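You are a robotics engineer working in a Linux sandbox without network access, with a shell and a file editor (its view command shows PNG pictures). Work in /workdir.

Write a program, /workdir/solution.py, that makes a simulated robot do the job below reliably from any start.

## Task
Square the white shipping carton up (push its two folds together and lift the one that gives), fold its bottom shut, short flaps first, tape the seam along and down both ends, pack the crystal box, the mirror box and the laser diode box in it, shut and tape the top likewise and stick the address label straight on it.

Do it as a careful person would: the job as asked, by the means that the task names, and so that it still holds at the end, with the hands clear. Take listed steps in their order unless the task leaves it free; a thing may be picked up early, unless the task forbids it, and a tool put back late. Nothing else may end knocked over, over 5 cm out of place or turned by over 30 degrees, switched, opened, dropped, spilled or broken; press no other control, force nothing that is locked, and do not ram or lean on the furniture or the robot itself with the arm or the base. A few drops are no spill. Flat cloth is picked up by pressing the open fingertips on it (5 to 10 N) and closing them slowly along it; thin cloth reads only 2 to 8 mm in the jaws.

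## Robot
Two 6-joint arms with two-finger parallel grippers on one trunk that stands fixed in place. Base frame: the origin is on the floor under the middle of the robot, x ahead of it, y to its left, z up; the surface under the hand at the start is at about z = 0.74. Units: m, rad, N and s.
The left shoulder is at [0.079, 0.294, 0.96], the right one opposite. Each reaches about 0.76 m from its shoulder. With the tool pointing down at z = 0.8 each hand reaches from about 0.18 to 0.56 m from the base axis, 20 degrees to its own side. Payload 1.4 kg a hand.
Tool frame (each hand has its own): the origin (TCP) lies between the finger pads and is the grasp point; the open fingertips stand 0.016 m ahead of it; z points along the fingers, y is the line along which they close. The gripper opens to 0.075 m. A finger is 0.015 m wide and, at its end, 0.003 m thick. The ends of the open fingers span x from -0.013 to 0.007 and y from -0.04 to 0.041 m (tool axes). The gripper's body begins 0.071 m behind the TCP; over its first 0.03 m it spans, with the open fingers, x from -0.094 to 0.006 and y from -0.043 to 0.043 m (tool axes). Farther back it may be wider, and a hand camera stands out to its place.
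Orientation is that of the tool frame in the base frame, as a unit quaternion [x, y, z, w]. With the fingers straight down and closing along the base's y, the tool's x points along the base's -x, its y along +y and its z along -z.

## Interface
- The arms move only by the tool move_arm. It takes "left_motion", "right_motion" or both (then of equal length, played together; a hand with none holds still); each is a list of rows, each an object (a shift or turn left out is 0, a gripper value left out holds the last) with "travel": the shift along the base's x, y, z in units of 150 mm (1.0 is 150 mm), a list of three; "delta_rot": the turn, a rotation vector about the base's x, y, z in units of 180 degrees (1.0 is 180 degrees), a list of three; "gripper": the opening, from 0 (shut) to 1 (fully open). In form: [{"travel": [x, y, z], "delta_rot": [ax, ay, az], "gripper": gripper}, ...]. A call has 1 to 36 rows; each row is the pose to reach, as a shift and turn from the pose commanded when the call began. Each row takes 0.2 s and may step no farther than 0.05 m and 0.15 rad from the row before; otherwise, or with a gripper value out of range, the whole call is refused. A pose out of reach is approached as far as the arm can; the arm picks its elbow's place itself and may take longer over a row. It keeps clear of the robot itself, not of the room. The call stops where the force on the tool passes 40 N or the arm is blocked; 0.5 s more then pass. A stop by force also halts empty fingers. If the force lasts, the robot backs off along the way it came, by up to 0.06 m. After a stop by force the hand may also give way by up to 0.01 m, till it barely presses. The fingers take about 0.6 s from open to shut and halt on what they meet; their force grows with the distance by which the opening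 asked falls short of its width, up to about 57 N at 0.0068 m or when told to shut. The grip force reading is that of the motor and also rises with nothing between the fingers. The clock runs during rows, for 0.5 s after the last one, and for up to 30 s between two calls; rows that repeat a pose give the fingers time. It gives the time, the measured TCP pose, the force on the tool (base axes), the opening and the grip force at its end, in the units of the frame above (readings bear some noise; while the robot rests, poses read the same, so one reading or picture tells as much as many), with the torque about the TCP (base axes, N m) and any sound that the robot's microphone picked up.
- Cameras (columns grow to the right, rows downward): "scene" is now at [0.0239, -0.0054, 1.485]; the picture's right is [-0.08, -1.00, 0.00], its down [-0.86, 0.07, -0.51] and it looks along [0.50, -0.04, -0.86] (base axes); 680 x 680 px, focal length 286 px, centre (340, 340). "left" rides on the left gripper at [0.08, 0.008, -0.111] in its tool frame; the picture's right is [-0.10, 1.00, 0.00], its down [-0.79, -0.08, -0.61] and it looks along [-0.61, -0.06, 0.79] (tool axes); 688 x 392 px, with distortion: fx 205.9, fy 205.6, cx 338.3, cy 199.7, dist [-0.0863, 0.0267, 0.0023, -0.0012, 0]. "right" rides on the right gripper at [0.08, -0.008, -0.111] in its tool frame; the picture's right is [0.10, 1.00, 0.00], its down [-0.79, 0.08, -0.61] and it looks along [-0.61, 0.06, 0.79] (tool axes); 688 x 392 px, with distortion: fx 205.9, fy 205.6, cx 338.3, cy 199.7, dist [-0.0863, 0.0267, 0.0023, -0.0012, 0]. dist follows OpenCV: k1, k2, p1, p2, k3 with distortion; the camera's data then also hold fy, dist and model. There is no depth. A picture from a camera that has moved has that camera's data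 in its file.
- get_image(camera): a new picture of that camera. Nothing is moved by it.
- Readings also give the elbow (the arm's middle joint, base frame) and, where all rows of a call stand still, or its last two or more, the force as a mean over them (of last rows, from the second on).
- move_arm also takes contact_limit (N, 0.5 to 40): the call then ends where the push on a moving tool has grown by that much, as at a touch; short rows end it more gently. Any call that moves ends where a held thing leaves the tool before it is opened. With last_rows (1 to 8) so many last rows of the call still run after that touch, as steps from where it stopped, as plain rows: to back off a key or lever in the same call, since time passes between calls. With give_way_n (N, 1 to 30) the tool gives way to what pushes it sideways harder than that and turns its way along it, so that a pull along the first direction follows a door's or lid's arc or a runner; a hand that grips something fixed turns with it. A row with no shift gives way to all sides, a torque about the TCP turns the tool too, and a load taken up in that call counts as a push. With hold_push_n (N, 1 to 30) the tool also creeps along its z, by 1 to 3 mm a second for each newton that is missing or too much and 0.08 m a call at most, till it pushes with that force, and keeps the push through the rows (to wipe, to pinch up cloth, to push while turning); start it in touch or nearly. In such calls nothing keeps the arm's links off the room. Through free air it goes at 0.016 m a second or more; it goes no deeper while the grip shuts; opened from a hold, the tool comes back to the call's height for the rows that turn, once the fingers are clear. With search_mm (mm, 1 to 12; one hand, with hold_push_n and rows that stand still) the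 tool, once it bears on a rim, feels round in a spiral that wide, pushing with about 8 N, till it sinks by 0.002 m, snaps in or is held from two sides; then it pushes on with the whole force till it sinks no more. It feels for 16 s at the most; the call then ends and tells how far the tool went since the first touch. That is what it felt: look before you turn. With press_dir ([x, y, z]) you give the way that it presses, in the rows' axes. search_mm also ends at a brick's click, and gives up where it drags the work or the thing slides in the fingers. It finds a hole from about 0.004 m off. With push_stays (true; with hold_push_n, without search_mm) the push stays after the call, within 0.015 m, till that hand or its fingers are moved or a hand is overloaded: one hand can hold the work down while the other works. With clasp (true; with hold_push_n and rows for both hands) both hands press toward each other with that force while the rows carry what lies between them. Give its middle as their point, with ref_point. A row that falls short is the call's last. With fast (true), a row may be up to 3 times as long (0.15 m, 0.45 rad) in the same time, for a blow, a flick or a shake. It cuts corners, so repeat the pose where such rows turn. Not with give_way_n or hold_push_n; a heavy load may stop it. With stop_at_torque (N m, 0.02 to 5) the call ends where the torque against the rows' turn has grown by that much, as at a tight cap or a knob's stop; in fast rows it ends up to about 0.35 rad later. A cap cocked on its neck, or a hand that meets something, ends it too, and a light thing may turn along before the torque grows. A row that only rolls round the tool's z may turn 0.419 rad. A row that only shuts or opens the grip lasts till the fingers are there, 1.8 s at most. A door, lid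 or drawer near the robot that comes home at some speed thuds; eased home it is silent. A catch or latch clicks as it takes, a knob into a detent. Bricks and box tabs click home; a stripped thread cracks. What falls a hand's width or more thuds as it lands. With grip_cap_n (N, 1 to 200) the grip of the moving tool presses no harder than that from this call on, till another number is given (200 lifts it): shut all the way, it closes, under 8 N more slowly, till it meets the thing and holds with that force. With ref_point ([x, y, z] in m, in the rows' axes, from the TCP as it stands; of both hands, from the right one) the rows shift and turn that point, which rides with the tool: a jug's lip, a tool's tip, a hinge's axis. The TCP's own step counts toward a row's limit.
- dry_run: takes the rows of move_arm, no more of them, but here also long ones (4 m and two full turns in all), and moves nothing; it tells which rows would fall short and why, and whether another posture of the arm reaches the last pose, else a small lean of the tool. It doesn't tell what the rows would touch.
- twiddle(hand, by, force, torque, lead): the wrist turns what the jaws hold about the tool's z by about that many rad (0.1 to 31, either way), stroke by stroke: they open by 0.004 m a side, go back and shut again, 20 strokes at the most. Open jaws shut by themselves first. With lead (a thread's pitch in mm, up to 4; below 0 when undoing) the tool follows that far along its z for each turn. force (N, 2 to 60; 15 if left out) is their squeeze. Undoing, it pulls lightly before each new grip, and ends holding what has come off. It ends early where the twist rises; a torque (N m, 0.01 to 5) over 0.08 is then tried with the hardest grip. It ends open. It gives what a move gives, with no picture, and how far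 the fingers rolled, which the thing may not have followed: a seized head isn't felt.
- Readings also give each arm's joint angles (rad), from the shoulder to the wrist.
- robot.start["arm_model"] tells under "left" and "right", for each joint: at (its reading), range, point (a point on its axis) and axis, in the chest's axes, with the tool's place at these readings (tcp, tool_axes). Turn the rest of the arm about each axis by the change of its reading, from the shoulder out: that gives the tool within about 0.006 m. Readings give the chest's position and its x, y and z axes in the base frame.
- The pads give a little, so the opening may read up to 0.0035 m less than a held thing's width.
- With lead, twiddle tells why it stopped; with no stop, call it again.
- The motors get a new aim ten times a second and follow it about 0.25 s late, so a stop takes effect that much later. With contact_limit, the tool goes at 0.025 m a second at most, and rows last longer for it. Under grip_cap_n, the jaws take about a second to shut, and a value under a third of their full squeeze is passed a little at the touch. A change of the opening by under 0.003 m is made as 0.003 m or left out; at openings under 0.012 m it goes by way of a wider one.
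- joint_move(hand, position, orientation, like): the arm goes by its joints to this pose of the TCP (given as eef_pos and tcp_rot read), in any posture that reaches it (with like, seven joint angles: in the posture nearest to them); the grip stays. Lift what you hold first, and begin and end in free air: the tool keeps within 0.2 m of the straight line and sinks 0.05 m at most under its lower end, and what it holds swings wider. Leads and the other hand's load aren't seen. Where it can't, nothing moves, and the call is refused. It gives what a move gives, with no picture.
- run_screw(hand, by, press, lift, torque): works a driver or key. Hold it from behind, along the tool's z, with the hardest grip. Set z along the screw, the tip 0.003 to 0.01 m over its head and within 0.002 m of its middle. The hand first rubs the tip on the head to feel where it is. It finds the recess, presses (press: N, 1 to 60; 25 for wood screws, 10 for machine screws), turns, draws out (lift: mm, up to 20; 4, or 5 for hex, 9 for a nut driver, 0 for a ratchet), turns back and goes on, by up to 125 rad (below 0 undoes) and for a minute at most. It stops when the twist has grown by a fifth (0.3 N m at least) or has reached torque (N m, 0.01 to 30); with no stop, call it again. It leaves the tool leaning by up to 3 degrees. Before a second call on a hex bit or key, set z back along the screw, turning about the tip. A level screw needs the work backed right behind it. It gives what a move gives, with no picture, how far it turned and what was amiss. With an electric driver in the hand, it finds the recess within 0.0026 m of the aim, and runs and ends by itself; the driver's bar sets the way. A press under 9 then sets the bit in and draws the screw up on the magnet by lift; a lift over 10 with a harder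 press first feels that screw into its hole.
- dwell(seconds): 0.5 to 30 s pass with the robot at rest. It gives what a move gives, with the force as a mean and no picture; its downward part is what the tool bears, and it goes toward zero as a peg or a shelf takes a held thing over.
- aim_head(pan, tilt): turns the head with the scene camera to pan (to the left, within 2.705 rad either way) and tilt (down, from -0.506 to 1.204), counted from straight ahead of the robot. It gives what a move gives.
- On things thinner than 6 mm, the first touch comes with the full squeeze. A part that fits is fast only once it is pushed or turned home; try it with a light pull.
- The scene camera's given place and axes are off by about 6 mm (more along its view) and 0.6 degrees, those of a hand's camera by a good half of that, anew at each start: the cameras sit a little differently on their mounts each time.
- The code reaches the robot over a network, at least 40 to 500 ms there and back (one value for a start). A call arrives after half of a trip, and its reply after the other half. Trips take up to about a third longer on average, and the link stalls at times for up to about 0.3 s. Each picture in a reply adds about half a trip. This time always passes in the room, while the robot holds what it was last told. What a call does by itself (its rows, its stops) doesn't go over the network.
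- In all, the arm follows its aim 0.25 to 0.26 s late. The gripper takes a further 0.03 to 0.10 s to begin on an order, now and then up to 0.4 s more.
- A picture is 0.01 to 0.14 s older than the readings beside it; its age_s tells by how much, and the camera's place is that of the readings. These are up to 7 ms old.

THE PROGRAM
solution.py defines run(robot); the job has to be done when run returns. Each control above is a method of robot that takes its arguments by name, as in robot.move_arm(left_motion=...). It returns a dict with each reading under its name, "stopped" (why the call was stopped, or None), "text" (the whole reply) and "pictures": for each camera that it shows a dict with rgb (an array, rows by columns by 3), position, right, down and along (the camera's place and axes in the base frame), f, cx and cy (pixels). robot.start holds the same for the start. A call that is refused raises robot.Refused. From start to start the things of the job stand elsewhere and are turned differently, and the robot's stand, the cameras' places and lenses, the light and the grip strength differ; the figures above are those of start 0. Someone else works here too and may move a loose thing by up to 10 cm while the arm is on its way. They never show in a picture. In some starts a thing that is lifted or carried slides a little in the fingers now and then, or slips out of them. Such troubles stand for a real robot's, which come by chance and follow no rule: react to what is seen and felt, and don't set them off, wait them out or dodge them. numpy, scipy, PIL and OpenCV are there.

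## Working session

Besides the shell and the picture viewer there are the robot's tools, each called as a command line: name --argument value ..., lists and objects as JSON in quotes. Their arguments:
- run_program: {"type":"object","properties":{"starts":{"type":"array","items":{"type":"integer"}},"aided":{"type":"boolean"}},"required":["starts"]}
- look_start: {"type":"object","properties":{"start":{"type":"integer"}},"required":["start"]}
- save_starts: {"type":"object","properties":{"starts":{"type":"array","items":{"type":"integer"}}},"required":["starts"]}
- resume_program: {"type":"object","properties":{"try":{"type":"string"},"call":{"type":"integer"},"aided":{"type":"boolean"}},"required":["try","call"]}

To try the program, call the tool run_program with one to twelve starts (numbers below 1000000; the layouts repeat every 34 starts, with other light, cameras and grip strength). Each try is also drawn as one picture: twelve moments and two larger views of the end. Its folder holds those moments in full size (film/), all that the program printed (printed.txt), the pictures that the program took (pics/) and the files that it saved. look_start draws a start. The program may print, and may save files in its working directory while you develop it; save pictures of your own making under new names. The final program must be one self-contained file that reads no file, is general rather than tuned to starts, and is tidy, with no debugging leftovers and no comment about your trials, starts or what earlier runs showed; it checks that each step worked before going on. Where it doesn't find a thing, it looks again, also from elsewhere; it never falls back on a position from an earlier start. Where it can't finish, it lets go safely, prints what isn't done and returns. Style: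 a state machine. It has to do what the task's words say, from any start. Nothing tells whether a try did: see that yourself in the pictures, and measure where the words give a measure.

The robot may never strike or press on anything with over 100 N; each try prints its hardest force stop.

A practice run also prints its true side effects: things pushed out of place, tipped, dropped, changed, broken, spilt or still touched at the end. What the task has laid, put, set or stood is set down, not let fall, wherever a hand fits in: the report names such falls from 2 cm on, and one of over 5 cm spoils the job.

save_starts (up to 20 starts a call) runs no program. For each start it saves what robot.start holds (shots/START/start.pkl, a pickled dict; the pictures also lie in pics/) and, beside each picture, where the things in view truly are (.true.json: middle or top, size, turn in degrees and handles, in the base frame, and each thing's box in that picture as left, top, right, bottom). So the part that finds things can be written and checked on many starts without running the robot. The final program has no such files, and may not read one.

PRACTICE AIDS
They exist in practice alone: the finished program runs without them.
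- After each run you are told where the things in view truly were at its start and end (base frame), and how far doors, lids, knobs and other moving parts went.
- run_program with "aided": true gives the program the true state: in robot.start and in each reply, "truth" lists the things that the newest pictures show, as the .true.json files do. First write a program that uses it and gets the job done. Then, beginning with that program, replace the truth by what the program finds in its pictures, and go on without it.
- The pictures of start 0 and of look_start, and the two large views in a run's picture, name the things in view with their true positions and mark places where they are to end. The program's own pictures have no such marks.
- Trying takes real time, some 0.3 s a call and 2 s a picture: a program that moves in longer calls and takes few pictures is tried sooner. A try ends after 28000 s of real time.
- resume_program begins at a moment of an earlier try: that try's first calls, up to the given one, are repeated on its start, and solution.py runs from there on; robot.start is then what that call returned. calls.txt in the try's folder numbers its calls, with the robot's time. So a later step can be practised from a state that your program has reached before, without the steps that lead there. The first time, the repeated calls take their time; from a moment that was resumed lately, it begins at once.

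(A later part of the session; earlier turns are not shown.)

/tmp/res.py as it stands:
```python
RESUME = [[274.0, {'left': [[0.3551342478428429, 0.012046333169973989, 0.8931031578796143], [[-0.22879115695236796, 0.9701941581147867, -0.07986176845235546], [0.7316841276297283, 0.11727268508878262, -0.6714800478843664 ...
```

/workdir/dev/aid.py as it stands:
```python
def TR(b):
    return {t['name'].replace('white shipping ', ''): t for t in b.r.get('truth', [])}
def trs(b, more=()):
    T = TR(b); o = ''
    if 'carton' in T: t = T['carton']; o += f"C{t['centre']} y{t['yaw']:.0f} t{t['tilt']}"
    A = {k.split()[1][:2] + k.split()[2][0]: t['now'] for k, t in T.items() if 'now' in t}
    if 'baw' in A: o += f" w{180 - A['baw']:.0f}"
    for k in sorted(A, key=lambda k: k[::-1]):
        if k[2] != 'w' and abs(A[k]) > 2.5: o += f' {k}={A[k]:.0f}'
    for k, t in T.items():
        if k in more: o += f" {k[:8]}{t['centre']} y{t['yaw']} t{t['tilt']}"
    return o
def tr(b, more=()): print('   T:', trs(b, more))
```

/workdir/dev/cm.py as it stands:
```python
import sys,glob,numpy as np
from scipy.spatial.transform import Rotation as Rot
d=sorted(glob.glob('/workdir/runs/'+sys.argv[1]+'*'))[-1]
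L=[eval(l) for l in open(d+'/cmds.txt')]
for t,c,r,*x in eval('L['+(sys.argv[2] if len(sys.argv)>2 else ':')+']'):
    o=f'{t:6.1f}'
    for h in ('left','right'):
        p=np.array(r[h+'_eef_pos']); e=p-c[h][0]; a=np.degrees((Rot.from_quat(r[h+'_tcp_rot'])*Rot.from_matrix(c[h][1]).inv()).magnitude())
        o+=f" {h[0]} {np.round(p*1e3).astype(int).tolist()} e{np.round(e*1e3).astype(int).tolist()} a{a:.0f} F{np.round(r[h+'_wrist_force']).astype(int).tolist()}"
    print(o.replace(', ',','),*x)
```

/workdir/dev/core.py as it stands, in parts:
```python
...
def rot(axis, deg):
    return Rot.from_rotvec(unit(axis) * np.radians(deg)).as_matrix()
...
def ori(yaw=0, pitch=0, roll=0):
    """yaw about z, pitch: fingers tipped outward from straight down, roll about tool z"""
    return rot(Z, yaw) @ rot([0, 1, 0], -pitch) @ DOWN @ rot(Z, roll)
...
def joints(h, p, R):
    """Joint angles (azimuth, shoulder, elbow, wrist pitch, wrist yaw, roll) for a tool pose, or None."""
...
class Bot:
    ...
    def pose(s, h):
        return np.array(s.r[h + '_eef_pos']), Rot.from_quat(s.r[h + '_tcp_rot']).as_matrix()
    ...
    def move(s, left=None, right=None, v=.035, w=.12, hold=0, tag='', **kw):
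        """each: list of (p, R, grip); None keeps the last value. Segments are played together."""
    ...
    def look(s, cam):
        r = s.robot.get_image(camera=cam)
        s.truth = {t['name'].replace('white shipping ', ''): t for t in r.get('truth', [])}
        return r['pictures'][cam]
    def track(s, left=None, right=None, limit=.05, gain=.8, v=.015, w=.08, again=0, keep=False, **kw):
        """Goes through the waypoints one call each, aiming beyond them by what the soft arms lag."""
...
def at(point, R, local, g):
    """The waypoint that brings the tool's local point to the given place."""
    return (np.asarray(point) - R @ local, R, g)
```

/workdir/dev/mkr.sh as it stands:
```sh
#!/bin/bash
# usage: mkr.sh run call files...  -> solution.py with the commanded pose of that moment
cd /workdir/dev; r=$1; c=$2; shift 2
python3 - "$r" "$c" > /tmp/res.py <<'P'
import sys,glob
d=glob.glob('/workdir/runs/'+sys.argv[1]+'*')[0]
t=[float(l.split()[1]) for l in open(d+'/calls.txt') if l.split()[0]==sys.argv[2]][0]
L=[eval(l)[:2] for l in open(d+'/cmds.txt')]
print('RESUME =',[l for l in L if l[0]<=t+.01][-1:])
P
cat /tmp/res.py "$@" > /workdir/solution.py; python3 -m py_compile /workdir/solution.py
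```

resume_program --try "029_start20" --call 119 --aided true

```text
start 20: the program ran to its end; ended at 292 s after 6 calls; force stops 0; side effects: pk carton back bottom is still touched; pk carton left bottom is still touched; picture: runs/031_start20/film.png
truly, at the start (base frame, m): white shipping carton middle [0.41, -0.111, 0.742], turned -88.0 degrees; crystal box middle [0.315, 0.209, 0.757], turned 171.0 degrees; white shipping carton inside top [0.365, -0.113, 0.818], turned -88.0 degrees; mirror box middle [0.371, 0.118, 0.757], turned -10.0 degrees; laser diode box middle [0.462, 0.199, 0.755], turned 42.0 degrees; address label middle [0.578, 0.125, 0.815], turned -105.0 degrees; white shipping carton front bottom flap middle [0.321, -0.114, 0.742], turned to 0.0 degrees (shut 90.0, open 0.0); white shipping carton left bottom flap middle [0.324, -0.079, 0.748], turned to 0.0 degrees (shut 90.0, open 0.0); white shipping carton back bottom flap middle [0.326, -0.264, 0.751], turned to 0.0 degrees (shut 90.0, open 0.0); white shipping carton left wall middle [0.409, -0.076, 0.748], turned to 2.0 degrees (shut 90.0, open 0.0); white shipping carton back wall middle [0.415, -0.261, 0.751], turned to 178.0 degrees (shut 90.0, open 0.0); white shipping carton left top flap middle [0.493, -0.073, 0.748], turned to 0.0 degrees (shut 90.0, open 0.0); white shipping carton front top flap middle [0.498, -0.108, 0.742], turned to 0.0 degrees (shut 90.0, open 0.0); white shipping carton back top flap middle [0.503, -0.258, 0.751], turned to 0.0 degrees (shut 90.0, open 0.0); label feeder middle [0.604, 0.119, 0.777], turned -105.0 degrees
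truly, at the end (base frame, m): white shipping carton middle [0.211, 0.005, 0.943], turned -86.0 degrees; crystal box middle [0.315, 0.209, 0.757], turned 171.0 degrees; white shipping carton inside top [0.293, -0.002, 0.976], turned -86.0 degrees; laser diode box middle [0.462, 0.199, 0.755], turned 42.0 degrees; address label middle [0.578, 0.125, 0.815], turned -105.0 degrees; white shipping carton back bottom flap middle [0.375, -0.014, 1.007], turned to 1.1 degrees (shut 90.0, open 0.0); white shipping carton left bottom flap middle [0.289, 0.062, 1.011], turned to 77.9 degrees (shut 90.0, open 0.0); white shipping carton back wall middle [0.363, 0.015, 0.924], turned to 92.6 degrees (shut 90.0, open 0.0); white shipping carton left wall middle [0.281, 0.115, 0.972], turned to 87.4 degrees (shut 90.0, open 0.0); white shipping carton right bottom flap middle [0.3, -0.075, 0.954], turned to 85.8 degrees (shut 90.0, open 0.0); white shipping carton right wall middle [0.294, -0.094, 0.895], turned to 87.4 degrees (shut 90.0, open 0.0); white shipping carton back top flap middle [0.352, 0.045, 0.841], turned to -1.4 degrees (shut 90.0, open 0.0); white shipping carton left top flap middle [0.269, 0.143, 0.893], turned to 1.3 degrees (shut 90.0, open 0.0); white shipping carton front bottom flap middle [0.223, -0.024, 1.026], turned to -1.3 degrees (shut 90.0, open 0.0); white shipping carton front top flap middle [0.199, 0.035, 0.861], turned to 1.1 degrees (shut 90.0, open 0.0); white shipping carton right top flap middle [0.282, -0.065, 0.816], turned to 1.2 degrees (shut 90.0, open 0.0)
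truly, parts that move: white shipping carton front bottom flap turns from 90 (shut) to 0 (open) degrees: 0 at the start, -1.5 to 0 on the way, -1.3 at the end; white shipping carton left bottom flap turns from 90 (shut) to 0 (open) degrees: 0 at the start, 0 to 98 on the way, 77.9 at the end; white shipping carton back bottom flap turns from 90 (shut) to 0 (open) degrees: 0 at the start, -1.8 to 53 on the way, 1.1 at the end; white shipping carton left wall turns from 90 (shut) to 0 (open) degrees: 2 at the start, 2 to 88.4 on the way, 87.4 at the end; white shipping carton back wall turns from 90 (shut) to 0 (open) degrees: 178 at the start, 91.6 to 178 on the way, 92.6 at the end; white shipping carton left top flap turns from 90 (shut) to 0 (open) degrees: 0 at the start, 0 to 1.3 on the way, 1.3 at the end; white shipping carton front top flap turns from 90 (shut) to 0 (open) degrees: 0 at the start, -0.1 to 4.5 on the way, 1.1 at the end; white shipping carton back top flap turns from 90 (shut) to 0 (open) degrees: 0 at the start, -4.1 to 2 on the way, -1.4 at the end
   T: C[0.212, 0.0, 0.949] y-86 t97 w87 leb=81 rib=86
[('carton back bottom flap', 1.1), ('carton left bottom flap', 81.0), ('carton back wall', 92.6), ('carton left wall', 87.4), ('carton right bottom flap', 86.3), ('carton back top flap', -1.4), ('carton left top flap', 1.3), ('carton right wall', 87.4), ('carton front bottom flap', -1.4), ('carton front top flap', 1.2), ('carton right top flap', 1.2)]
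   T: C[0.211, 0.005, 0.944] y-86 t97 w87 leb=78 rib=86
```

```bash
cd /workdir; cat > dev/e12.py <<'E'
def run(robot):
    b=Bot(robot); b.verbose=False
    def loc():
        b.look('scene')
        t=b.truth['carton']; M=rot(Z,t['yaw']+90); C=np.array(t['centre'])+M@[.0765,0,0]; C[2]=.915; return C,M
    C,M=loc()
    def K(x,y,z,tilt=47,d=16):
        return at(C+M@[x,y,z],M@ori(90+d,tilt,180),[-.0535,0,-.0275],0)
    def A(x,y,z,th=0,g=0,f=0,tilt=35):
        return at(C+M@[x,y,z],M@rot([0,1,0],-th)@ori(-90,tilt),[.003,f*g/2,.016],g)
    print([np.round(np.degrees(joints('right',*K(-.03,y,z)[:2]))) for y,z in ((-.05,.1),(0,0))])
    b.move(left=[A(0,.11,.09)],right=[([.36,-.2,1.06],ori(80,45,0),0),([.36,-.2,1.06],ori(90,47,-90),0),K(-.03,-.05,.11)]); b.look('scene')
    b.track(left=[A(0,.07,z) for z in (.04,.01,-.01,-.01)],right=[K(-.03,-.03,z) for z in (.08,.06,.04,.02)],tag='down')
    b.track(right=[K(-.03,-.02,.005),K(-.03,0,.003),K(-.03,0,-.003)],keep=True,tag='keel'); b.look('scene')
    b.move(left=[A(0,.1,.06),A(0,.12,.11),A(.11,.06,.11),A(.11,.05,.06)])
    def F(be,r=.06):
        return A(.078-r*np.sin(np.radians(be)),.05,r*np.cos(np.radians(be))+.003)
    b.track(left=[A(.095,.05,.06)]+[F(be) for be in (0,15,30,45,60,75,90,95)],tag='far'); b.look('scene')
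E
dev/mkr.sh 021 83 core.py aid.py e12.py; cat dev/dv.py; python3 - <<'P'
exec(open('/workdir/dev/dv.py').read())
for R in (ori(80,45,0),ori(90,47,-90),ori(90,47,90),ori(112,47,180)):
    print(np.degrees(joints('right',np.array([.36,-.2,1.06]),R)).round())
P
```

```text
import json,glob,os,pickle
from PIL import Image
exec(open('/workdir/dev/core.py').read()); exec(open('/workdir/dev/cam.py').read())
def load(f):
    d=json.load(open(f+'.json')); d['rgb']=np.array(Image.open(f+'.png').convert('RGB')); return Cam(d)
def save(a,n='a'): Image.fromarray(a).save(f'/workdir/pics/{n}.png')
S0=pickle.load(open('/workdir/shots/0/start.pkl','rb'))

class Fake:
    """kinematic stand-in to check reach of a script"""
    def __init__(s,start,truth=()):
        s.start=dict(start); s.start['truth']=list(truth); s.r=dict(s.start)
    def move_arm(s,**k):
        for h in HANDS:
            if h+'_motion' in k:
                row=k[h+'_motion'][-1]
                s.r[h+'_eef_pos']=list(np.array(s.r[h+'_eef_pos'])+.15*np.array(row['travel']))
                s.r[h+'_tcp_rot']=list((Rot.from_rotvec(np.pi*np.array(row['delta_rot']))*Rot.from_quat(s.r[h+'_tcp_rot'])).as_quat())
        return dict(s.r)
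    def dwell(s,**k): return dict(s.r)
    def get_image(s,camera): return s.start
[  3.   1.  90.  77.  44. -72.]
[ -5.  -2. 100.  87.  47. 173.]
[-4. 18. 78. 88. 47. -5.]
[ -6.  27.  74. 106.  40.  51.]
```

```bash
cd /workdir; python3 - <<'P'
exec(open('/workdir/dev/dv.py').read())
C=np.array([.388,-.071,.915]);M=rot(Z,6)
def K(x,y,z,tilt=47,d=0):
    return at(C+M@[x,y,z],M@ori(90+d,tilt,180),[-.0535,0,-.0275],0)
for d in (-20,-10,0,10,16):
  print(d,[np.degrees(joints('right',*K(-.03,y,z,d=d)[:2])).round() for y,z in ((-.05,.1),(0,0))])
P
```

```text
-20 [array([ 17.,  -2., 116.,  38.,  39., 131.]), array([ 26.,   8., 131.,   7.,  34., 141.])]
-10 [array([ 15.,   3., 109.,  48.,  44., 117.]), array([ 24.,  12., 125.,  17.,  40., 128.])]
0 [array([ 15.,   9., 102.,  60.,  46., 103.]), array([ 23.,  16., 117.,  29.,  44., 114.])]
10 [array([14., 16., 93., 73., 47., 88.]), array([ 23.,  22., 109.,  42.,  47., 100.])]
16 [array([15., 20., 88., 80., 46., 79.]), array([ 22.,  25., 104.,  50.,  47.,  91.])]
```

```bash
cd /workdir; sed -i 's/d=16/d=6/; s/(\[.36,-.2,1.06\],ori(80,45,0),0),(\[.36,-.2,1.06\],ori(90,47,-90),0)/([.36,-.18,1.04],ori(75,45,0),0),([.36,-.16,1.04],ori(80,47,90),0)/' dev/e12.py; dev/mkr.sh 021 83 core.py aid.py e12.py
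```

```text
(no output)
```

resume_program --try "021_start20" --call 83 --aided true

```text
start 20: the program ran to its end; ended at 258 s after 22 calls; force stops 0; side effects: pk carton left bottom is still touched; pk carton back bottom is still touched; pk carton right bottom is still touched; picture: runs/032_start20/film.png
truly, at the start (base frame, m): white shipping carton middle [0.41, -0.111, 0.742], turned -88.0 degrees; crystal box middle [0.315, 0.209, 0.757], turned 171.0 degrees; white shipping carton inside top [0.365, -0.113, 0.818], turned -88.0 degrees; mirror box middle [0.371, 0.118, 0.757], turned -10.0 degrees; laser diode box middle [0.462, 0.199, 0.755], turned 42.0 degrees; address label middle [0.578, 0.125, 0.815], turned -105.0 degrees; white shipping carton front bottom flap middle [0.321, -0.114, 0.742], turned to 0.0 degrees (shut 90.0, open 0.0); white shipping carton left bottom flap middle [0.324, -0.079, 0.748], turned to 0.0 degrees (shut 90.0, open 0.0); white shipping carton back bottom flap middle [0.326, -0.264, 0.751], turned to 0.0 degrees (shut 90.0, open 0.0); white shipping carton left wall middle [0.409, -0.076, 0.748], turned to 2.0 degrees (shut 90.0, open 0.0); white shipping carton back wall middle [0.415, -0.261, 0.751], turned to 178.0 degrees (shut 90.0, open 0.0); white shipping carton left top flap middle [0.493, -0.073, 0.748], turned to 0.0 degrees (shut 90.0, open 0.0); white shipping carton front top flap middle [0.498, -0.108, 0.742], turned to 0.0 degrees (shut 90.0, open 0.0); white shipping carton back top flap middle [0.503, -0.258, 0.751], turned to 0.0 degrees (shut 90.0, open 0.0); label feeder middle [0.604, 0.119, 0.777], turned -105.0 degrees
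truly, at the end (base frame, m): white shipping carton middle [0.274, -0.124, 0.866], turned -67.0 degrees; crystal box middle [0.315, 0.209, 0.757], turned 171.0 degrees; white shipping carton inside top [0.345, -0.094, 0.911], turned -67.0 degrees; mirror box middle [0.371, 0.118, 0.757], turned -10.0 degrees; laser diode box middle [0.462, 0.199, 0.755], turned 42.0 degrees; address label middle [0.578, 0.125, 0.815], turned -105.0 degrees; white shipping carton left bottom flap middle [0.316, -0.03, 0.913], turned to 90.3 degrees (shut 90.0, open 0.0); white shipping carton back bottom flap middle [0.411, -0.073, 0.954], turned to 12.5 degrees (shut 90.0, open 0.0); white shipping carton left wall middle [0.303, 0.006, 0.866], turned to 87.4 degrees (shut 90.0, open 0.0); white shipping carton back wall middle [0.418, -0.07, 0.866], turned to 92.6 degrees (shut 90.0, open 0.0); white shipping carton front bottom flap middle [0.274, -0.124, 0.955], turned to -1.4 degrees (shut 90.0, open 0.0); white shipping carton right bottom flap middle [0.377, -0.165, 0.908], turned to 98.1 degrees (shut 90.0, open 0.0); white shipping carton left top flap middle [0.303, 0.005, 0.782], turned to 1.3 degrees (shut 90.0, open 0.0); white shipping carton back top flap middle [0.419, -0.07, 0.778], turned to -0.8 degrees (shut 90.0, open 0.0); white shipping carton right wall middle [0.39, -0.2, 0.866], turned to 87.4 degrees (shut 90.0, open 0.0); white shipping carton front top flap middle [0.276, -0.123, 0.778], turned to 2.5 degrees (shut 90.0, open 0.0)
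truly, parts that move: white shipping carton front bottom flap turns from 90 (shut) to 0 (open) degrees: 0 at the start, -1.5 to 0 on the way, -1.4 at the end; white shipping carton left bottom flap turns from 90 (shut) to 0 (open) degrees: 0 at the start, 0 to 106.3 on the way, 90.3 at the end; white shipping carton back bottom flap turns from 90 (shut) to 0 (open) degrees: 0 at the start, -1.8 to 13.1 on the way, 12.5 at the end; white shipping carton left wall turns from 90 (shut) to 0 (open) degrees: 2 at the start, 2 to 87.6 on the way, 87.4 at the end; white shipping carton back wall turns from 90 (shut) to 0 (open) degrees: 178 at the start, 92.4 to 178 on the way, 92.6 at the end; white shipping carton left top flap turns from 90 (shut) to 0 (open) degrees: 0 at the start, 0 to 1.3 on the way, 1.3 at the end; white shipping carton front top flap turns from 90 (shut) to 0 (open) degrees: 0 at the start, -0.1 to 2.5 on the way, 2.5 at the end; white shipping carton back top flap turns from 90 (shut) to 0 (open) degrees: 0 at the start, -0.8 to 1.5 on the way, -0.8 at the end
[array([14., 13., 97., 68., 47., 94.]), array([ 23.,  20., 113.,  37.,  46., 105.])]
!! reach  left 8 11 [0.491 0.007 1.04 ] None
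!! 246.6  ['left hand out of reach, approached as far as the arm can: row 9 (row 9: joint 4 at its end (1 is at the shoulder); short by 0.007 m and 0.0 rad)']
```

```bash
cd /workdir; python3 dev/cm.py 032 | cut -c1-260; python3 dev/sheet.py last scene 3 3 "(280,220,500,420)" 2
```

```text
 234.2 l [372,40,1006] e[-4,-5,-14] a2 F[1,-1,1] r [352,-68,1043] e[0,0,-2] a0 F[0,-1,0]  C[0.312, -0.079, 0.866] y-84 t90 w87 leb=42 rib=46
 236.4 l [377,1,964] e[-3,-4,-6] a3 F[0,1,2] r [350,-49,1016] e[0,0,1] a1 F[0,0,2] down C[0.313, -0.08, 0.866] y-84 t90 w87 leb=54 rib=46
 237.7 l [380,-4,948] e[-3,-13,3] a4 F[-1,0,4] r [350,-48,997] e[1,0,2] a1 F[-1,0,1] down C[0.313, -0.08, 0.866] y-84 t90 w87 leb=73 rib=46
 238.8 l [382,-5,927] e[-1,-21,9] a6 F[2,-3,5] r [351,-48,979] e[2,1,5] a2 F[-1,0,2] down C[0.314, -0.08, 0.866] y-84 t90 w88 leb=98 rib=57
 240.1 l [387,3,921] e[5,-21,9] a7 F[3,-2,5] r [351,-46,961] e[3,3,10] a3 F[-1,0,4] down C[0.314, -0.079, 0.866] y-84 t90 w88 leb=106 rib=74
 241.3 l [387,3,921] e[6,-21,9] a7 F[0,-1,4] r [352,-42,943] e[6,-1,11] a2 F[2,-2,4] keel C[0.314, -0.079, 0.866] y-84 t90 w88 leb=106 rib=97
 242.5 l [387,3,921] e[6,-21,9] a7 F[0,-2,4] r [345,-18,935] e[4,0,7] a2 F[1,0,3] keel C[0.314, -0.079, 0.866] y-84 t90 w88 leb=106 rib=101
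 243.5 l [387,3,921] e[6,-21,9] a7 F[0,-1,4] r [345,-18,931] e[3,1,7] a1 F[-1,-1,2] keel C[0.314, -0.079, 0.866] y-84 t90 w88 leb=106 rib=104
 246.6 l [481,3,1029] e[0,0,0] a0 F[-3,1,-2] r [345,-18,932] e[2,2,7] a2 F[0,0,4]  C[0.314, -0.079, 0.866] y-84 t90 w88 leb=92 rib=104
 247.9 l [476,-3,989] e[0,2,-1] a1 F[8,-3,2] r [345,-18,932] e[3,2,8] a2 F[1,-2,3] far C[0.314, -0.079, 0.866] y-84 t90 w88 leb=92 rib=104
 249.1 l [462,-5,990] e[2,3,-3] a0 F[8,-5,4] r [345,-17,932] e[2,2,8] a2 F[0,-1,4] far C[0.314, -0.079, 0.866] y-84 t90 w88 leb=92 rib=104
 250.3 l [453,-7,992] e[11,4,-2] a2 F[7,-3,2] r [344,-17,933] e[2,2,8] a2 F[-1,-2,4] far C[0.313, -0.079, 0.866] y-84 t90 w88 bab=6 leb=92 rib=104
 251.7 l [435,-8,990] e[13,5,4] a3 F[6,-1,4] r [344,-17,933] e[2,2,9] a2 F[-1,-1,4] far C[0.303, -0.088, 0.866] y-80 t90 w87 bab=8 leb=91 rib=103
 253.1 l [427,-10,988] e[22,6,15] a5 F[1,3,4] r [344,-17,933] e[2,2,9] a2 F[-1,-1,3] far C[0.301, -0.088, 0.866] y-80 t90 w87 bab=13 leb=91 rib=103
 254.3 l [402,-17,958] e[14,0,8] a4 F[4,-1,3] r [344,-17,933] e[2,2,9] a2 F[0,0,2] far C[0.275, -0.124, 0.866] y-67 t90 w87 bab=7 leb=91 rib=98
 255.4 l [401,-16,951] e[15,-3,11] a4 F[3,-1,3] r [344,-17,933] e[2,2,9] a2 F[-1,-1,3] far C[0.274, -0.124, 0.866] y-67 t90 w87 bab=10 leb=91 rib=98
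 256.6 l [402,-16,947] e[17,-6,25] a6 F[5,-2,10] r [344,-17,933] e[2,2,9] a2 F[0,0,4] far C[0.274, -0.124, 0.866] y-67 t90 w87 bab=11 leb=90 rib=98
 257.9 l [400,-18,945] e[16,-10,40] a7 F[-1,3,11] r [344,-17,933] e[2,2,9] a2 F[0,-1,3] far C[0.274, -0.124, 0.866] y-67 t90 w87 bab=12 leb=90 rib=98
/workdir/runs/032_start20 3 (1320, 400)
```

View /workdir/pics/a.png

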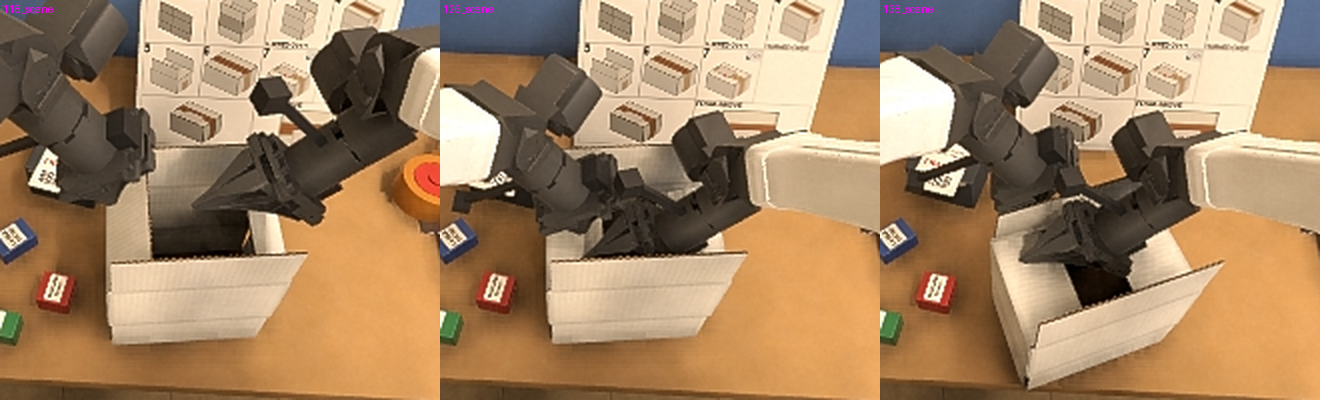

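```bash
cd /workdir; grep -n . runs/032*/calls.txt | sed -n '90,94p'; cat > dev/e13.py <<'E'
def run(robot):
    b=Bot(robot); b.verbose=False
    def loc():
        b.look('scene')
        t=b.truth['carton']; M=rot(Z,t['yaw']+90); C=np.array(t['centre'])+M@[.0765,0,0]; C[2]=.915; return C,M
    C,M=loc()
    def A(x,y,z,th=0,g=0,f=0,tilt=35):
        return at(C+M@[x,y,z],M@rot([0,1,0],-th)@ori(-90,tilt),[.003,f*g/2,.016],g)
    def P(s,be,g,r=.045,y=.07,dz=0):
        return A(s*(.0765-r*np.sin(np.radians(be))),y,r*np.cos(np.radians(be))+.002+dz,s*be,g,tilt=60)
    b.move(left=[A(0,.1,.05),A(0,.15,.06,tilt=50),P(1,0,.05,.06,.15)],tag='out')
    b.track(left=[P(1,0,.05,.055,.12),P(1,0,.05),P(1,0,.05)],tag='in')
    b.move(left=[(None,None,0)],hold=5,grip_cap_n=20,tag='pinch'); b.look('scene')
    b.track(left=[P(1,be,None or 0,dz=-.003) for be in (12,24,36,48,58,66)],keep=True,limit=.035,tag='bend'); b.look('scene')
    p,R=b.pose('right'); b.move(right=[(p+[-.005,-.03,.05],),(p+[-.005,-.12,.1],)],v=.02,tag='keelout')
    b.track(left=[P(1,be,0) for be in (52,42,38)],keep=True,tag='back')
    b.move(left=[P(1,38,.03)],hold=3,tag='open')
    b.move(left=[P(1,38,.03,.06,.15)],v=.015,tag='out'); C,M=loc()
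    b.move(left=[P(-1,0,.05,.06,.15)],tag='out')
    b.track(left=[P(-1,0,.05,.055,.12),P(-1,0,.05),P(-1,0,.05)],tag='in')
    b.move(left=[(None,None,0)],hold=5,tag='pinch')
    b.track(left=[P(-1,be,0,dz=-.003) for be in (12,24,36,48,58,66)],keep=True,limit=.035,tag='bend'); b.look('scene')
E
python3 - <<'P'
exec(open('/workdir/dev/dv.py').read())
C=np.array([.388,-.071,.915]);M=rot(Z,6)
def A(x,y,z,th=0,g=0,f=0,tilt=35):
    return at(C+M@[x,y,z],M@rot([0,1,0],-th)@ori(-90,tilt),[.003,f*g/2,.016],g)
def P(s,be,g,r=.045,y=.07,dz=0,tilt=60):
    return A(s*(.0765-r*np.sin(np.radians(be))),y,r*np.cos(np.radians(be))+.002+dz,s*be,g,tilt=tilt)
for t in (45,60,75,90):
 for s in (1,-1):
  q=[joints('left',*P(s,be,0,tilt=t)[:2]) for be in (0,33,66)]
  print(t,s,[None if a is None else np.degrees(a).round().tolist() for a in q])
P
```

```text
90:90 240.1 s move_arm
91:91 241.3 s move_arm
92:92 242.5 s move_arm
93:93 243.5 s move_arm
94:94 243.8 s get_image
45 1 [[-27.0, 29.0, 76.0, 47.0, -36.0, 47.0], [-37.0, 7.0, 117.0, 4.0, -14.0, 53.0], [-48.0, 10.0, 145.0, -48.0, 6.0, 71.0]]
45 -1 [[-42.0, 1.0, 112.0, 30.0, -28.0, 32.0], [-30.0, 27.0, 85.0, 58.0, -53.0, 35.0], [-25.0, 63.0, 45.0, 106.0, -70.0, 53.0]]
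60 1 [[-23.0, 22.0, 93.0, 24.0, -49.0, 42.0], [-31.0, 6.0, 126.0, -13.0, -32.0, 54.0], [-39.0, 12.0, 149.0, -59.0, -17.0, 73.0]]
60 -1 [[-37.0, -6.0, 128.0, 8.0, -39.0, 28.0], [-27.0, 16.0, 108.0, 27.0, -61.0, 20.0], [-22.0, 40.0, 87.0, 51.0, -78.0, 20.0]]
75 1 [[-19.0, 21.0, 110.0, -8.0, -61.0, 29.0], [-24.0, 11.0, 132.0, -34.0, -50.0, 49.0], [-29.0, 19.0, 148.0, -69.0, -41.0, 72.0]]
75 -1 [[-33.0, -6.0, 143.0, -24.0, -49.0, 18.0], [-25.0, 10.0, 130.0, -20.0, -65.0, -6.0], [-21.0, 28.0, 125.0, -37.0, -76.0, -42.0]]
90 1 [[-17.0, 29.0, 122.0, -60.0, -67.0, 0.0], [-20.0, 24.0, 134.0, -69.0, -64.0, 33.0], [-22.0, 30.0, 142.0, -82.0, -62.0, 66.0]]
90 -1 [[-30.0, 7.0, 155.0, -71.0, -54.0, 0.0], [-24.0, 18.0, 146.0, -73.0, -60.0, -33.0], [-21.0, 31.0, 139.0, -80.0, -63.0, -66.0]]
```

```bash
cd /workdir; sed -i 's/s\*be,g,tilt=60/s*be,g,tilt=65/' dev/e13.py; dev/mkr.sh 032 94 core.py aid.py e13.py
```

```text
(no output)
```

resume_program --try "032_start20" --call 94 --aided true

```text
start 20: the program ran to its end; ended at 297 s after 33 calls; force stops 0; side effects: pk carton front bottom is still touched; pk carton back bottom is still touched; picture: runs/033_start20/film.png
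truly, at the start (base frame, m): white shipping carton middle [0.41, -0.111, 0.742], turned -88.0 degrees; crystal box middle [0.315, 0.209, 0.757], turned 171.0 degrees; white shipping carton inside top [0.365, -0.113, 0.818], turned -88.0 degrees; mirror box middle [0.371, 0.118, 0.757], turned -10.0 degrees; laser diode box middle [0.462, 0.199, 0.755], turned 42.0 degrees; address label middle [0.578, 0.125, 0.815], turned -105.0 degrees; white shipping carton front bottom flap middle [0.321, -0.114, 0.742], turned to 0.0 degrees (shut 90.0, open 0.0); white shipping carton left bottom flap middle [0.324, -0.079, 0.748], turned to 0.0 degrees (shut 90.0, open 0.0); white shipping carton back bottom flap middle [0.326, -0.264, 0.751], turned to 0.0 degrees (shut 90.0, open 0.0); white shipping carton left wall middle [0.409, -0.076, 0.748], turned to 2.0 degrees (shut 90.0, open 0.0); white shipping carton back wall middle [0.415, -0.261, 0.751], turned to 178.0 degrees (shut 90.0, open 0.0); white shipping carton left top flap middle [0.493, -0.073, 0.748], turned to 0.0 degrees (shut 90.0, open 0.0); white shipping carton front top flap middle [0.498, -0.108, 0.742], turned to 0.0 degrees (shut 90.0, open 0.0); white shipping carton back top flap middle [0.503, -0.258, 0.751], turned to 0.0 degrees (shut 90.0, open 0.0); label feeder middle [0.604, 0.119, 0.777], turned -105.0 degrees
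truly, at the end (base frame, m): white shipping carton middle [0.35, -0.076, 0.873], turned -81.0 degrees; crystal box middle [0.315, 0.209, 0.757], turned 171.0 degrees; mirror box middle [0.371, 0.118, 0.757], turned -10.0 degrees; laser diode box middle [0.462, 0.199, 0.755], turned 42.0 degrees; address label middle [0.578, 0.125, 0.815], turned -105.0 degrees; white shipping carton left bottom flap middle [0.416, 0.012, 0.917], turned to 85.8 degrees (shut 90.0, open 0.0); white shipping carton front bottom flap middle [0.381, -0.069, 0.948], turned to 47.1 degrees (shut 90.0, open 0.0); white shipping carton left wall middle [0.407, 0.048, 0.867], turned to 90.9 degrees (shut 90.0, open 0.0); white shipping carton back bottom flap middle [0.486, -0.049, 0.951], turned to 28.4 degrees (shut 90.0, open 0.0); white shipping carton right bottom flap middle [0.439, -0.134, 0.92], turned to 87.5 degrees (shut 90.0, open 0.0); white shipping carton back wall middle [0.501, -0.049, 0.866], turned to 89.1 degrees (shut 90.0, open 0.0); white shipping carton front top flap middle [0.347, -0.078, 0.784], turned to 1.2 degrees (shut 90.0, open 0.0); white shipping carton right wall middle [0.444, -0.172, 0.872], turned to 90.9 degrees (shut 90.0, open 0.0); white shipping carton back top flap middle [0.488, -0.053, 0.779], turned to 14.2 degrees (shut 90.0, open 0.0); label feeder middle [0.604, 0.119, 0.777], turned -105.0 degrees
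truly, parts that move: white shipping carton front bottom flap turns from 90 (shut) to 0 (open) degrees: 0 at the start, -8.9 to 47.7 on the way, 47.1 at the end; white shipping carton left bottom flap turns from 90 (shut) to 0 (open) degrees: 0 at the start, 0 to 106.4 on the way, 85.8 at the end; white shipping carton back bottom flap turns from 90 (shut) to 0 (open) degrees: 0 at the start, -1.8 to 64.9 on the way, 28.4 at the end; white shipping carton left wall turns from 90 (shut) to 0 (open) degrees: 2 at the start, 2 to 90.9 on the way, 90.9 at the end; white shipping carton back wall turns from 90 (shut) to 0 (open) degrees: 178 at the start, 89.1 to 178 on the way, 89.1 at the end; white shipping carton left top flap turns from 90 (shut) to 0 (open) degrees: 0 at the start, 0 to 0 on the way, 0 at the end; white shipping carton front top flap turns from 90 (shut) to 0 (open) degrees: 0 at the start, -6.1 to 1.4 on the way, 1.2 at the end; white shipping carton back top flap turns from 90 (shut) to 0 (open) degrees: 0 at the start, 0 to 14.2 on the way, 14.2 at the end
```

```bash
cd /workdir; python3 dev/cm.py 033 | cut -c1-260; python3 dev/sheet.py last scene 4 4 "(280,220,500,420)" 1.8
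```

```text
 246.8 l [443,94,975] e[-6,-6,-11] a2 F[-3,0,0] r [345,-18,932] e[3,1,7] a2 F[0,-1,4] out C[0.314, -0.079, 0.866] y-84 t90 w87 leb=92 rib=104
 248.3 l [446,65,971] e[-6,-4,-11] a2 F[-1,0,0] r [345,-18,932] e[3,1,8] a2 F[0,-1,3] in C[0.314, -0.079, 0.866] y-84 t90 w87 leb=92 rib=104
 249.9 l [457,19,969] e[-5,-4,-11] a2 F[-3,1,-1] r [345,-18,932] e[3,1,8] a2 F[0,-1,3] in C[0.314, -0.079, 0.866] y-84 t90 w87 leb=92 rib=104
 250.9 l [458,20,970] e[-5,-4,-12] a2 F[0,0,0] r [345,-18,932] e[3,1,8] a2 F[0,0,3] in C[0.314, -0.079, 0.866] y-84 t90 w87 leb=92 rib=104
 255.8 l [455,19,970] e[-7,-4,-12] a1 F[0,0,0] r [346,-17,933] e[3,2,8] a2 F[0,1,3] pinch C[0.317, -0.077, 0.866] y-85 t90 w88 bab=4 leb=91 rib=104
 257.6 l [446,18,968] e[-6,-5,-11] a1 F[3,1,2] r [346,-17,933] e[3,2,9] a2 F[0,-1,3] bend C[0.317, -0.077, 0.866] y-85 t90 w88 bab=14 leb=91 rib=104
 259.1 l [435,16,964] e[-6,-6,-11] a1 F[3,-2,1] r [346,-16,934] e[3,3,9] a2 F[0,-1,4] bend C[0.316, -0.077, 0.866] y-85 t90 w88 bab=26 leb=91 rib=104
 260.5 l [426,15,959] e[-6,-7,-10] a2 F[1,-1,1] r [345,-16,934] e[3,3,10] a2 F[0,0,4] bend C[0.316, -0.077, 0.866] y-85 t89 w88 bab=38 leb=90 rib=104
 261.9 l [417,16,952] e[-5,-7,-9] a2 F[0,-1,2] r [345,-16,935] e[2,3,10] a3 F[0,-1,4] bend C[0.315, -0.078, 0.866] y-85 t88 w89 bab=50 leb=90 rib=104
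 263.3 l [414,16,948] e[-3,-6,-4] a3 F[0,0,7] r [344,-15,935] e[2,4,11] a3 F[-1,0,4] bend C[0.317, -0.077, 0.866] y-85 t87 w89 bab=57 leb=90 rib=105 frb=-7 frt=-4
 264.5 l [413,16,945] e[1,-5,4] a5 F[-1,0,7] r [344,-16,935] e[1,4,11] a3 F[-2,0,3] bend C[0.324, -0.079, 0.866] y-83 t85 w89 bab=64 leb=92 rib=106 frb=-9 frt=-6
 267.8 l [411,13,946] e[-1,-7,5] a4 F[0,1,5] r [338,-133,1033] e[0,2,-2] a1 F[-3,1,-1] keelout C[0.322, -0.08, 0.866] y-84 t84 w89 bab=65 leb=88 rib=88 frb=-9 frt=-4
 269.4 l [415,12,951] e[1,-8,3] a5 F[0,1,0] r [338,-133,1033] e[0,2,-2] a1 F[-1,0,-1] back C[0.321, -0.081, 0.868] y-83 t87 w89 bab=57 leb=87 rib=88
 270.8 l [422,16,954] e[2,-7,-1] a5 F[1,-1,1] r [338,-133,1033] e[0,2,-2] a1 F[-1,1,0] back C[0.319, -0.079, 0.868] y-83 t90 w89 bab=47 leb=86 rib=88
 272.1 l [424,17,957] e[2,-6,-3] a5 F[-1,-1,-1] r [338,-133,1033] e[0,2,-2] a1 F[0,1,-1] back C[0.318, -0.079, 0.868] y-83 t90 w89 bab=43 leb=85 rib=88
 273.7 l [422,13,953] e[-2,-4,-7] a3 F[1,0,1] r [338,-133,1033] e[0,2,-2] a1 F[-1,0,0] open C[0.317, -0.079, 0.866] y-83 t90 w89 bab=34 leb=83 rib=87
 275.8 l [404,89,961] e[-3,-6,-11] a2 F[1,-2,-3] r [339,-133,1033] e[0,2,-2] a1 F[0,0,0] out C[0.315, -0.076, 0.866] y-81 t90 w89 bab=34 leb=83 rib=87
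 278.3 l [288,82,974] e[-2,-3,-12] a3 F[-1,0,-1] r [338,-133,1033] e[0,2,-2] a1 F[1,0,0] out C[0.315, -0.076, 0.866] y-81 t90 w89 bab=34 leb=83 rib=87
 279.7 l [289,52,969] e[-5,-3,-13] a2 F[0,0,1] r [339,-133,1033] e[0,2,-2] a1 F[0,0,0] in C[0.315, -0.076, 0.866] y-81 t90 w89 bab=34 leb=83 rib=87
 281.3 l [302,5,970] e[-4,-4,-12] a2 F[0,0,1] r [339,-133,1033] e[0,2,-2] a1 F[-1,0,0] in C[0.315, -0.076, 0.866] y-81 t90 w89 bab=34 leb=83 rib=87
 282.3 l [302,5,971] e[-4,-5,-13] a3 F[-2,0,0] r [339,-133,1033] e[0,2,-2] a1 F[0,1,-2] in C[0.315, -0.076, 0.866] y-81 t90 w89 bab=34 leb=83 rib=87
 287.2 l [301,4,971] e[-5,-5,-12] a2 F[0,0,0] r [339,-134,1033] e[0,2,-2] a1 F[0,0,0] pinch C[0.321, -0.074, 0.866] y-82 t89 w89 bab=33 leb=83 rib=87 frb=-4
 288.6 l [314,7,972] e[-4,-5,-8] a3 F[-3,1,1] r [339,-134,1033] e[0,2,-2] a1 F[0,0,0] bend C[0.325, -0.074, 0.867] y-81 t90 w89 bab=33 leb=83 rib=87 frb=6
 290.1 l [328,7,972] e[0,-8,0] a5 F[-3,2,2] r [339,-134,1033] e[0,2,-2] a1 F[0,0,0] bend C[0.331, -0.077, 0.869] y-81 t91 w89 bab=32 leb=83 rib=86 frb=15 bat=3
 291.5 l [336,9,967] e[2,-10,6] a7 F[-1,1,4] r [339,-134,1033] e[0,2,-2] a1 F[0,1,0] bend C[0.329, -0.077, 0.867] y-81 t90 w90 bab=28 leb=84 rib=84 frb=28 bat=3
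 293.4 l [345,11,961] e[4,-11,15] a9 F[0,-2,6] r [339,-134,1033] e[0,2,-2] a1 F[0,1,0] bend C[0.327, -0.078, 0.867] y-82 t90 w90 bab=28 leb=86 rib=86 frb=41
 294.9 l [354,11,956] e[10,-13,26] a13 F[-2,1,11] r [339,-134,1033] e[0,2,-2] a1 F[0,0,0] bend C[0.331, -0.078, 0.867] y-81 t90 w90 bab=28 leb=86 rib=87 frb=48 bat=5
 296.3 l [370,15,956] e[28,-11,43] a21 F[-2,2,17] r [339,-134,1033] e[0,2,-2] a1 F[0,0,-1] bend C[0.35, -0.076, 0.873] y-81 t93 w91 bab=28 leb=86 rib=88 frb=47 bat=14
/workdir/runs/033_start20 4 (1584, 360)
```

View /workdir/pics/a.png

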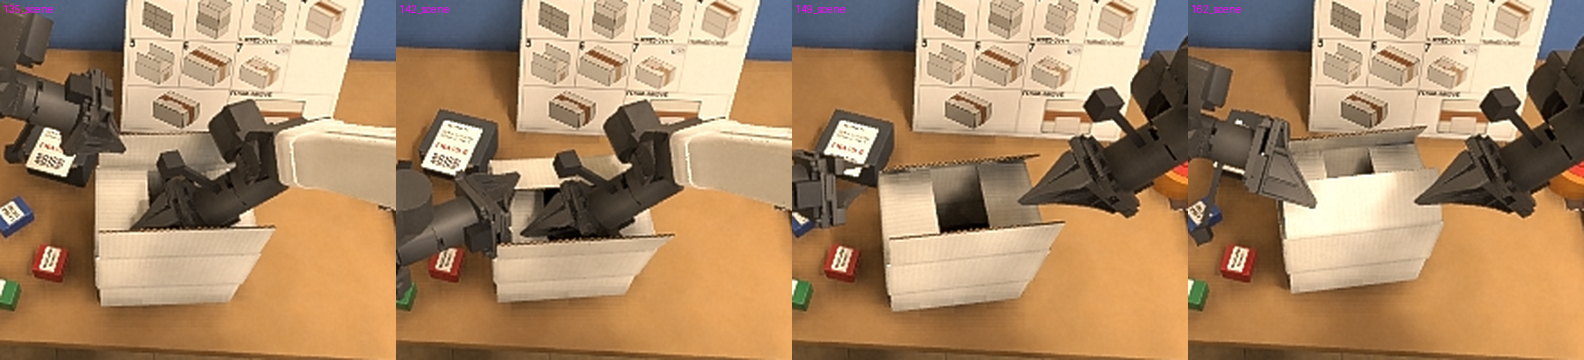

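```bash
cd /workdir; grep -n '27[56]\.' runs/033*/calls.txt; cat > dev/e13.py <<'E'
def run(robot):
    b=Bot(robot); b.verbose=False
    def loc():
        b.look('scene')
        t=b.truth['carton']; M=rot(Z,t['yaw']+90); C=np.array(t['centre'])+M@[.0765,0,0]; C[2]=.915; return C,M
    C,M=loc()
    def A(x,y,z,th=0,g=0,f=0,tilt=35):
        return at(C+M@[x,y,z],M@rot([0,1,0],-th)@ori(-90,tilt),[.003,f*g/2,.016],g)
    def P(s,be,g,r=.045,y=.075,dz=0):
        return A(s*(.0765-r*np.sin(np.radians(be))),y,r*np.cos(np.radians(be))+.002+dz,s*be,g,tilt=80)
    b.move(left=[P(-1,0,.05,.055,.15)],tag='out')
    b.track(left=[P(-1,0,.05,.05,.12),P(-1,0,.05),P(-1,0,.05)],tag='in')
    b.move(left=[(None,None,0)],hold=5,tag='pinch')
    b.track(left=[P(-1,be,0,dz=-.001) for be in (15,30,45,58,66,52,38)],keep=True,limit=.03,tag='bend')
    b.move(left=[P(-1,36,.03)],hold=3,tag='open')
    b.move(left=[P(-1,36,.03,.05,.15)],v=.015,tag='out'); C,M=loc()
    b.move(left=[A(0,.1,.11,0,.075,tilt=50),A(0,.02,.1,0,.075,tilt=30)],right=[([.36,-.2,1.04],ori(80,47,90),0),([.33,-.25,1.04],ori(40,30,0),0)])
    b.track(left=[A(0,.02,z,0,.075,tilt=30) for z in (.08,.06,.05)]+[A(0,.02,z,0,g,tilt=30) for z,g in ((.04,.065),(.03,.055),(.02,.045),(.01,.04),(0,.04),(0,.04))],tag='press'); b.look('scene')
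E
dev/mkr.sh 033 113 core.py aid.py e13.py
```

```text
114:114 275.8 s move_arm
115:115 276.1 s get_image
```

```bash
cd /workdir; dev/mkr.sh 033 115 core.py aid.py e13.py
```

```text
(no output)
```

resume_program --try "033_start20" --call 115 --aided true

```text
start 20: the program ran to its end; ended at 320 s after 27 calls; force stops 0; side effects: pk carton back bottom is still touched; pk carton front bottom is still touched; picture: runs/034_start20/film.png
truly, at the start (base frame, m): white shipping carton middle [0.41, -0.111, 0.742], turned -88.0 degrees; crystal box middle [0.315, 0.209, 0.757], turned 171.0 degrees; white shipping carton inside top [0.365, -0.113, 0.818], turned -88.0 degrees; mirror box middle [0.371, 0.118, 0.757], turned -10.0 degrees; laser diode box middle [0.462, 0.199, 0.755], turned 42.0 degrees; address label middle [0.578, 0.125, 0.815], turned -105.0 degrees; white shipping carton front bottom flap middle [0.321, -0.114, 0.742], turned to 0.0 degrees (shut 90.0, open 0.0); white shipping carton left bottom flap middle [0.324, -0.079, 0.748], turned to 0.0 degrees (shut 90.0, open 0.0); white shipping carton back bottom flap middle [0.326, -0.264, 0.751], turned to 0.0 degrees (shut 90.0, open 0.0); white shipping carton left wall middle [0.409, -0.076, 0.748], turned to 2.0 degrees (shut 90.0, open 0.0); white shipping carton back wall middle [0.415, -0.261, 0.751], turned to 178.0 degrees (shut 90.0, open 0.0); white shipping carton left top flap middle [0.493, -0.073, 0.748], turned to 0.0 degrees (shut 90.0, open 0.0); white shipping carton front top flap middle [0.498, -0.108, 0.742], turned to 0.0 degrees (shut 90.0, open 0.0); white shipping carton back top flap middle [0.503, -0.258, 0.751], turned to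 0.0 degrees (shut 90.0, open 0.0); label feeder middle [0.604, 0.119, 0.777], turned -105.0 degrees
truly, at the end (base frame, m): white shipping carton middle [0.332, -0.078, 0.866], turned -77.0 degrees; crystal box middle [0.315, 0.209, 0.757], turned 171.0 degrees; mirror box middle [0.371, 0.118, 0.757], turned -10.0 degrees; laser diode box middle [0.462, 0.199, 0.755], turned 42.0 degrees; address label middle [0.578, 0.125, 0.815], turned -105.0 degrees; white shipping carton left bottom flap middle [0.391, 0.011, 0.918], turned to 83.2 degrees (shut 90.0, open 0.0); white shipping carton back bottom flap middle [0.466, -0.048, 0.952], turned to 24.5 degrees (shut 90.0, open 0.0); white shipping carton front bottom flap middle [0.344, -0.075, 0.953], turned to 19.4 degrees (shut 90.0, open 0.0); white shipping carton back wall middle [0.482, -0.045, 0.866], turned to 90.1 degrees (shut 90.0, open 0.0); white shipping carton right bottom flap middle [0.423, -0.133, 0.918], turned to 83.3 degrees (shut 90.0, open 0.0); white shipping carton left wall middle [0.383, 0.048, 0.866], turned to 89.9 degrees (shut 90.0, open 0.0); white shipping carton right wall middle [0.431, -0.17, 0.866], turned to 89.9 degrees (shut 90.0, open 0.0); white shipping carton left top flap middle [0.383, 0.047, 0.782], turned to 1.2 degrees (shut 90.0, open 0.0); white shipping carton front top flap middle [0.333, -0.078, 0.778], turned to 1.7 degrees (shut 90.0, open 0.0); white shipping carton back top flap middle [0.482, -0.045, 0.778], turned to 0.3 degrees (shut 90.0, open 0.0); white shipping carton right top flap middle [0.431, -0.17, 0.782], turned to 1.2 degrees (shut 90.0, open 0.0)
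truly, parts that move: white shipping carton front bottom flap turns from 90 (shut) to 0 (open) degrees: 0 at the start, -8.9 to 61 on the way, 19.4 at the end; white shipping carton left bottom flap turns from 90 (shut) to 0 (open) degrees: 0 at the start, 0 to 106.4 on the way, 83.2 at the end; white shipping carton back bottom flap turns from 90 (shut) to 0 (open) degrees: 0 at the start, -1.8 to 64.9 on the way, 24.5 at the end; white shipping carton left wall turns from 90 (shut) to 0 (open) degrees: 2 at the start, 2 to 90.2 on the way, 89.9 at the end; white shipping carton back wall turns from 90 (shut) to 0 (open) degrees: 178 at the start, 89.8 to 178 on the way, 90.1 at the end; white shipping carton left top flap turns from 90 (shut) to 0 (open) degrees: 0 at the start, 0 to 1.3 on the way, 1.2 at the end; white shipping carton front top flap turns from 90 (shut) to 0 (open) degrees: 0 at the start, -6.1 to 2.4 on the way, 1.7 at the end; white shipping carton back top flap turns from 90 (shut) to 0 (open) degrees: 0 at the start, 0 to 14 on the way, 0.3 at the end
```

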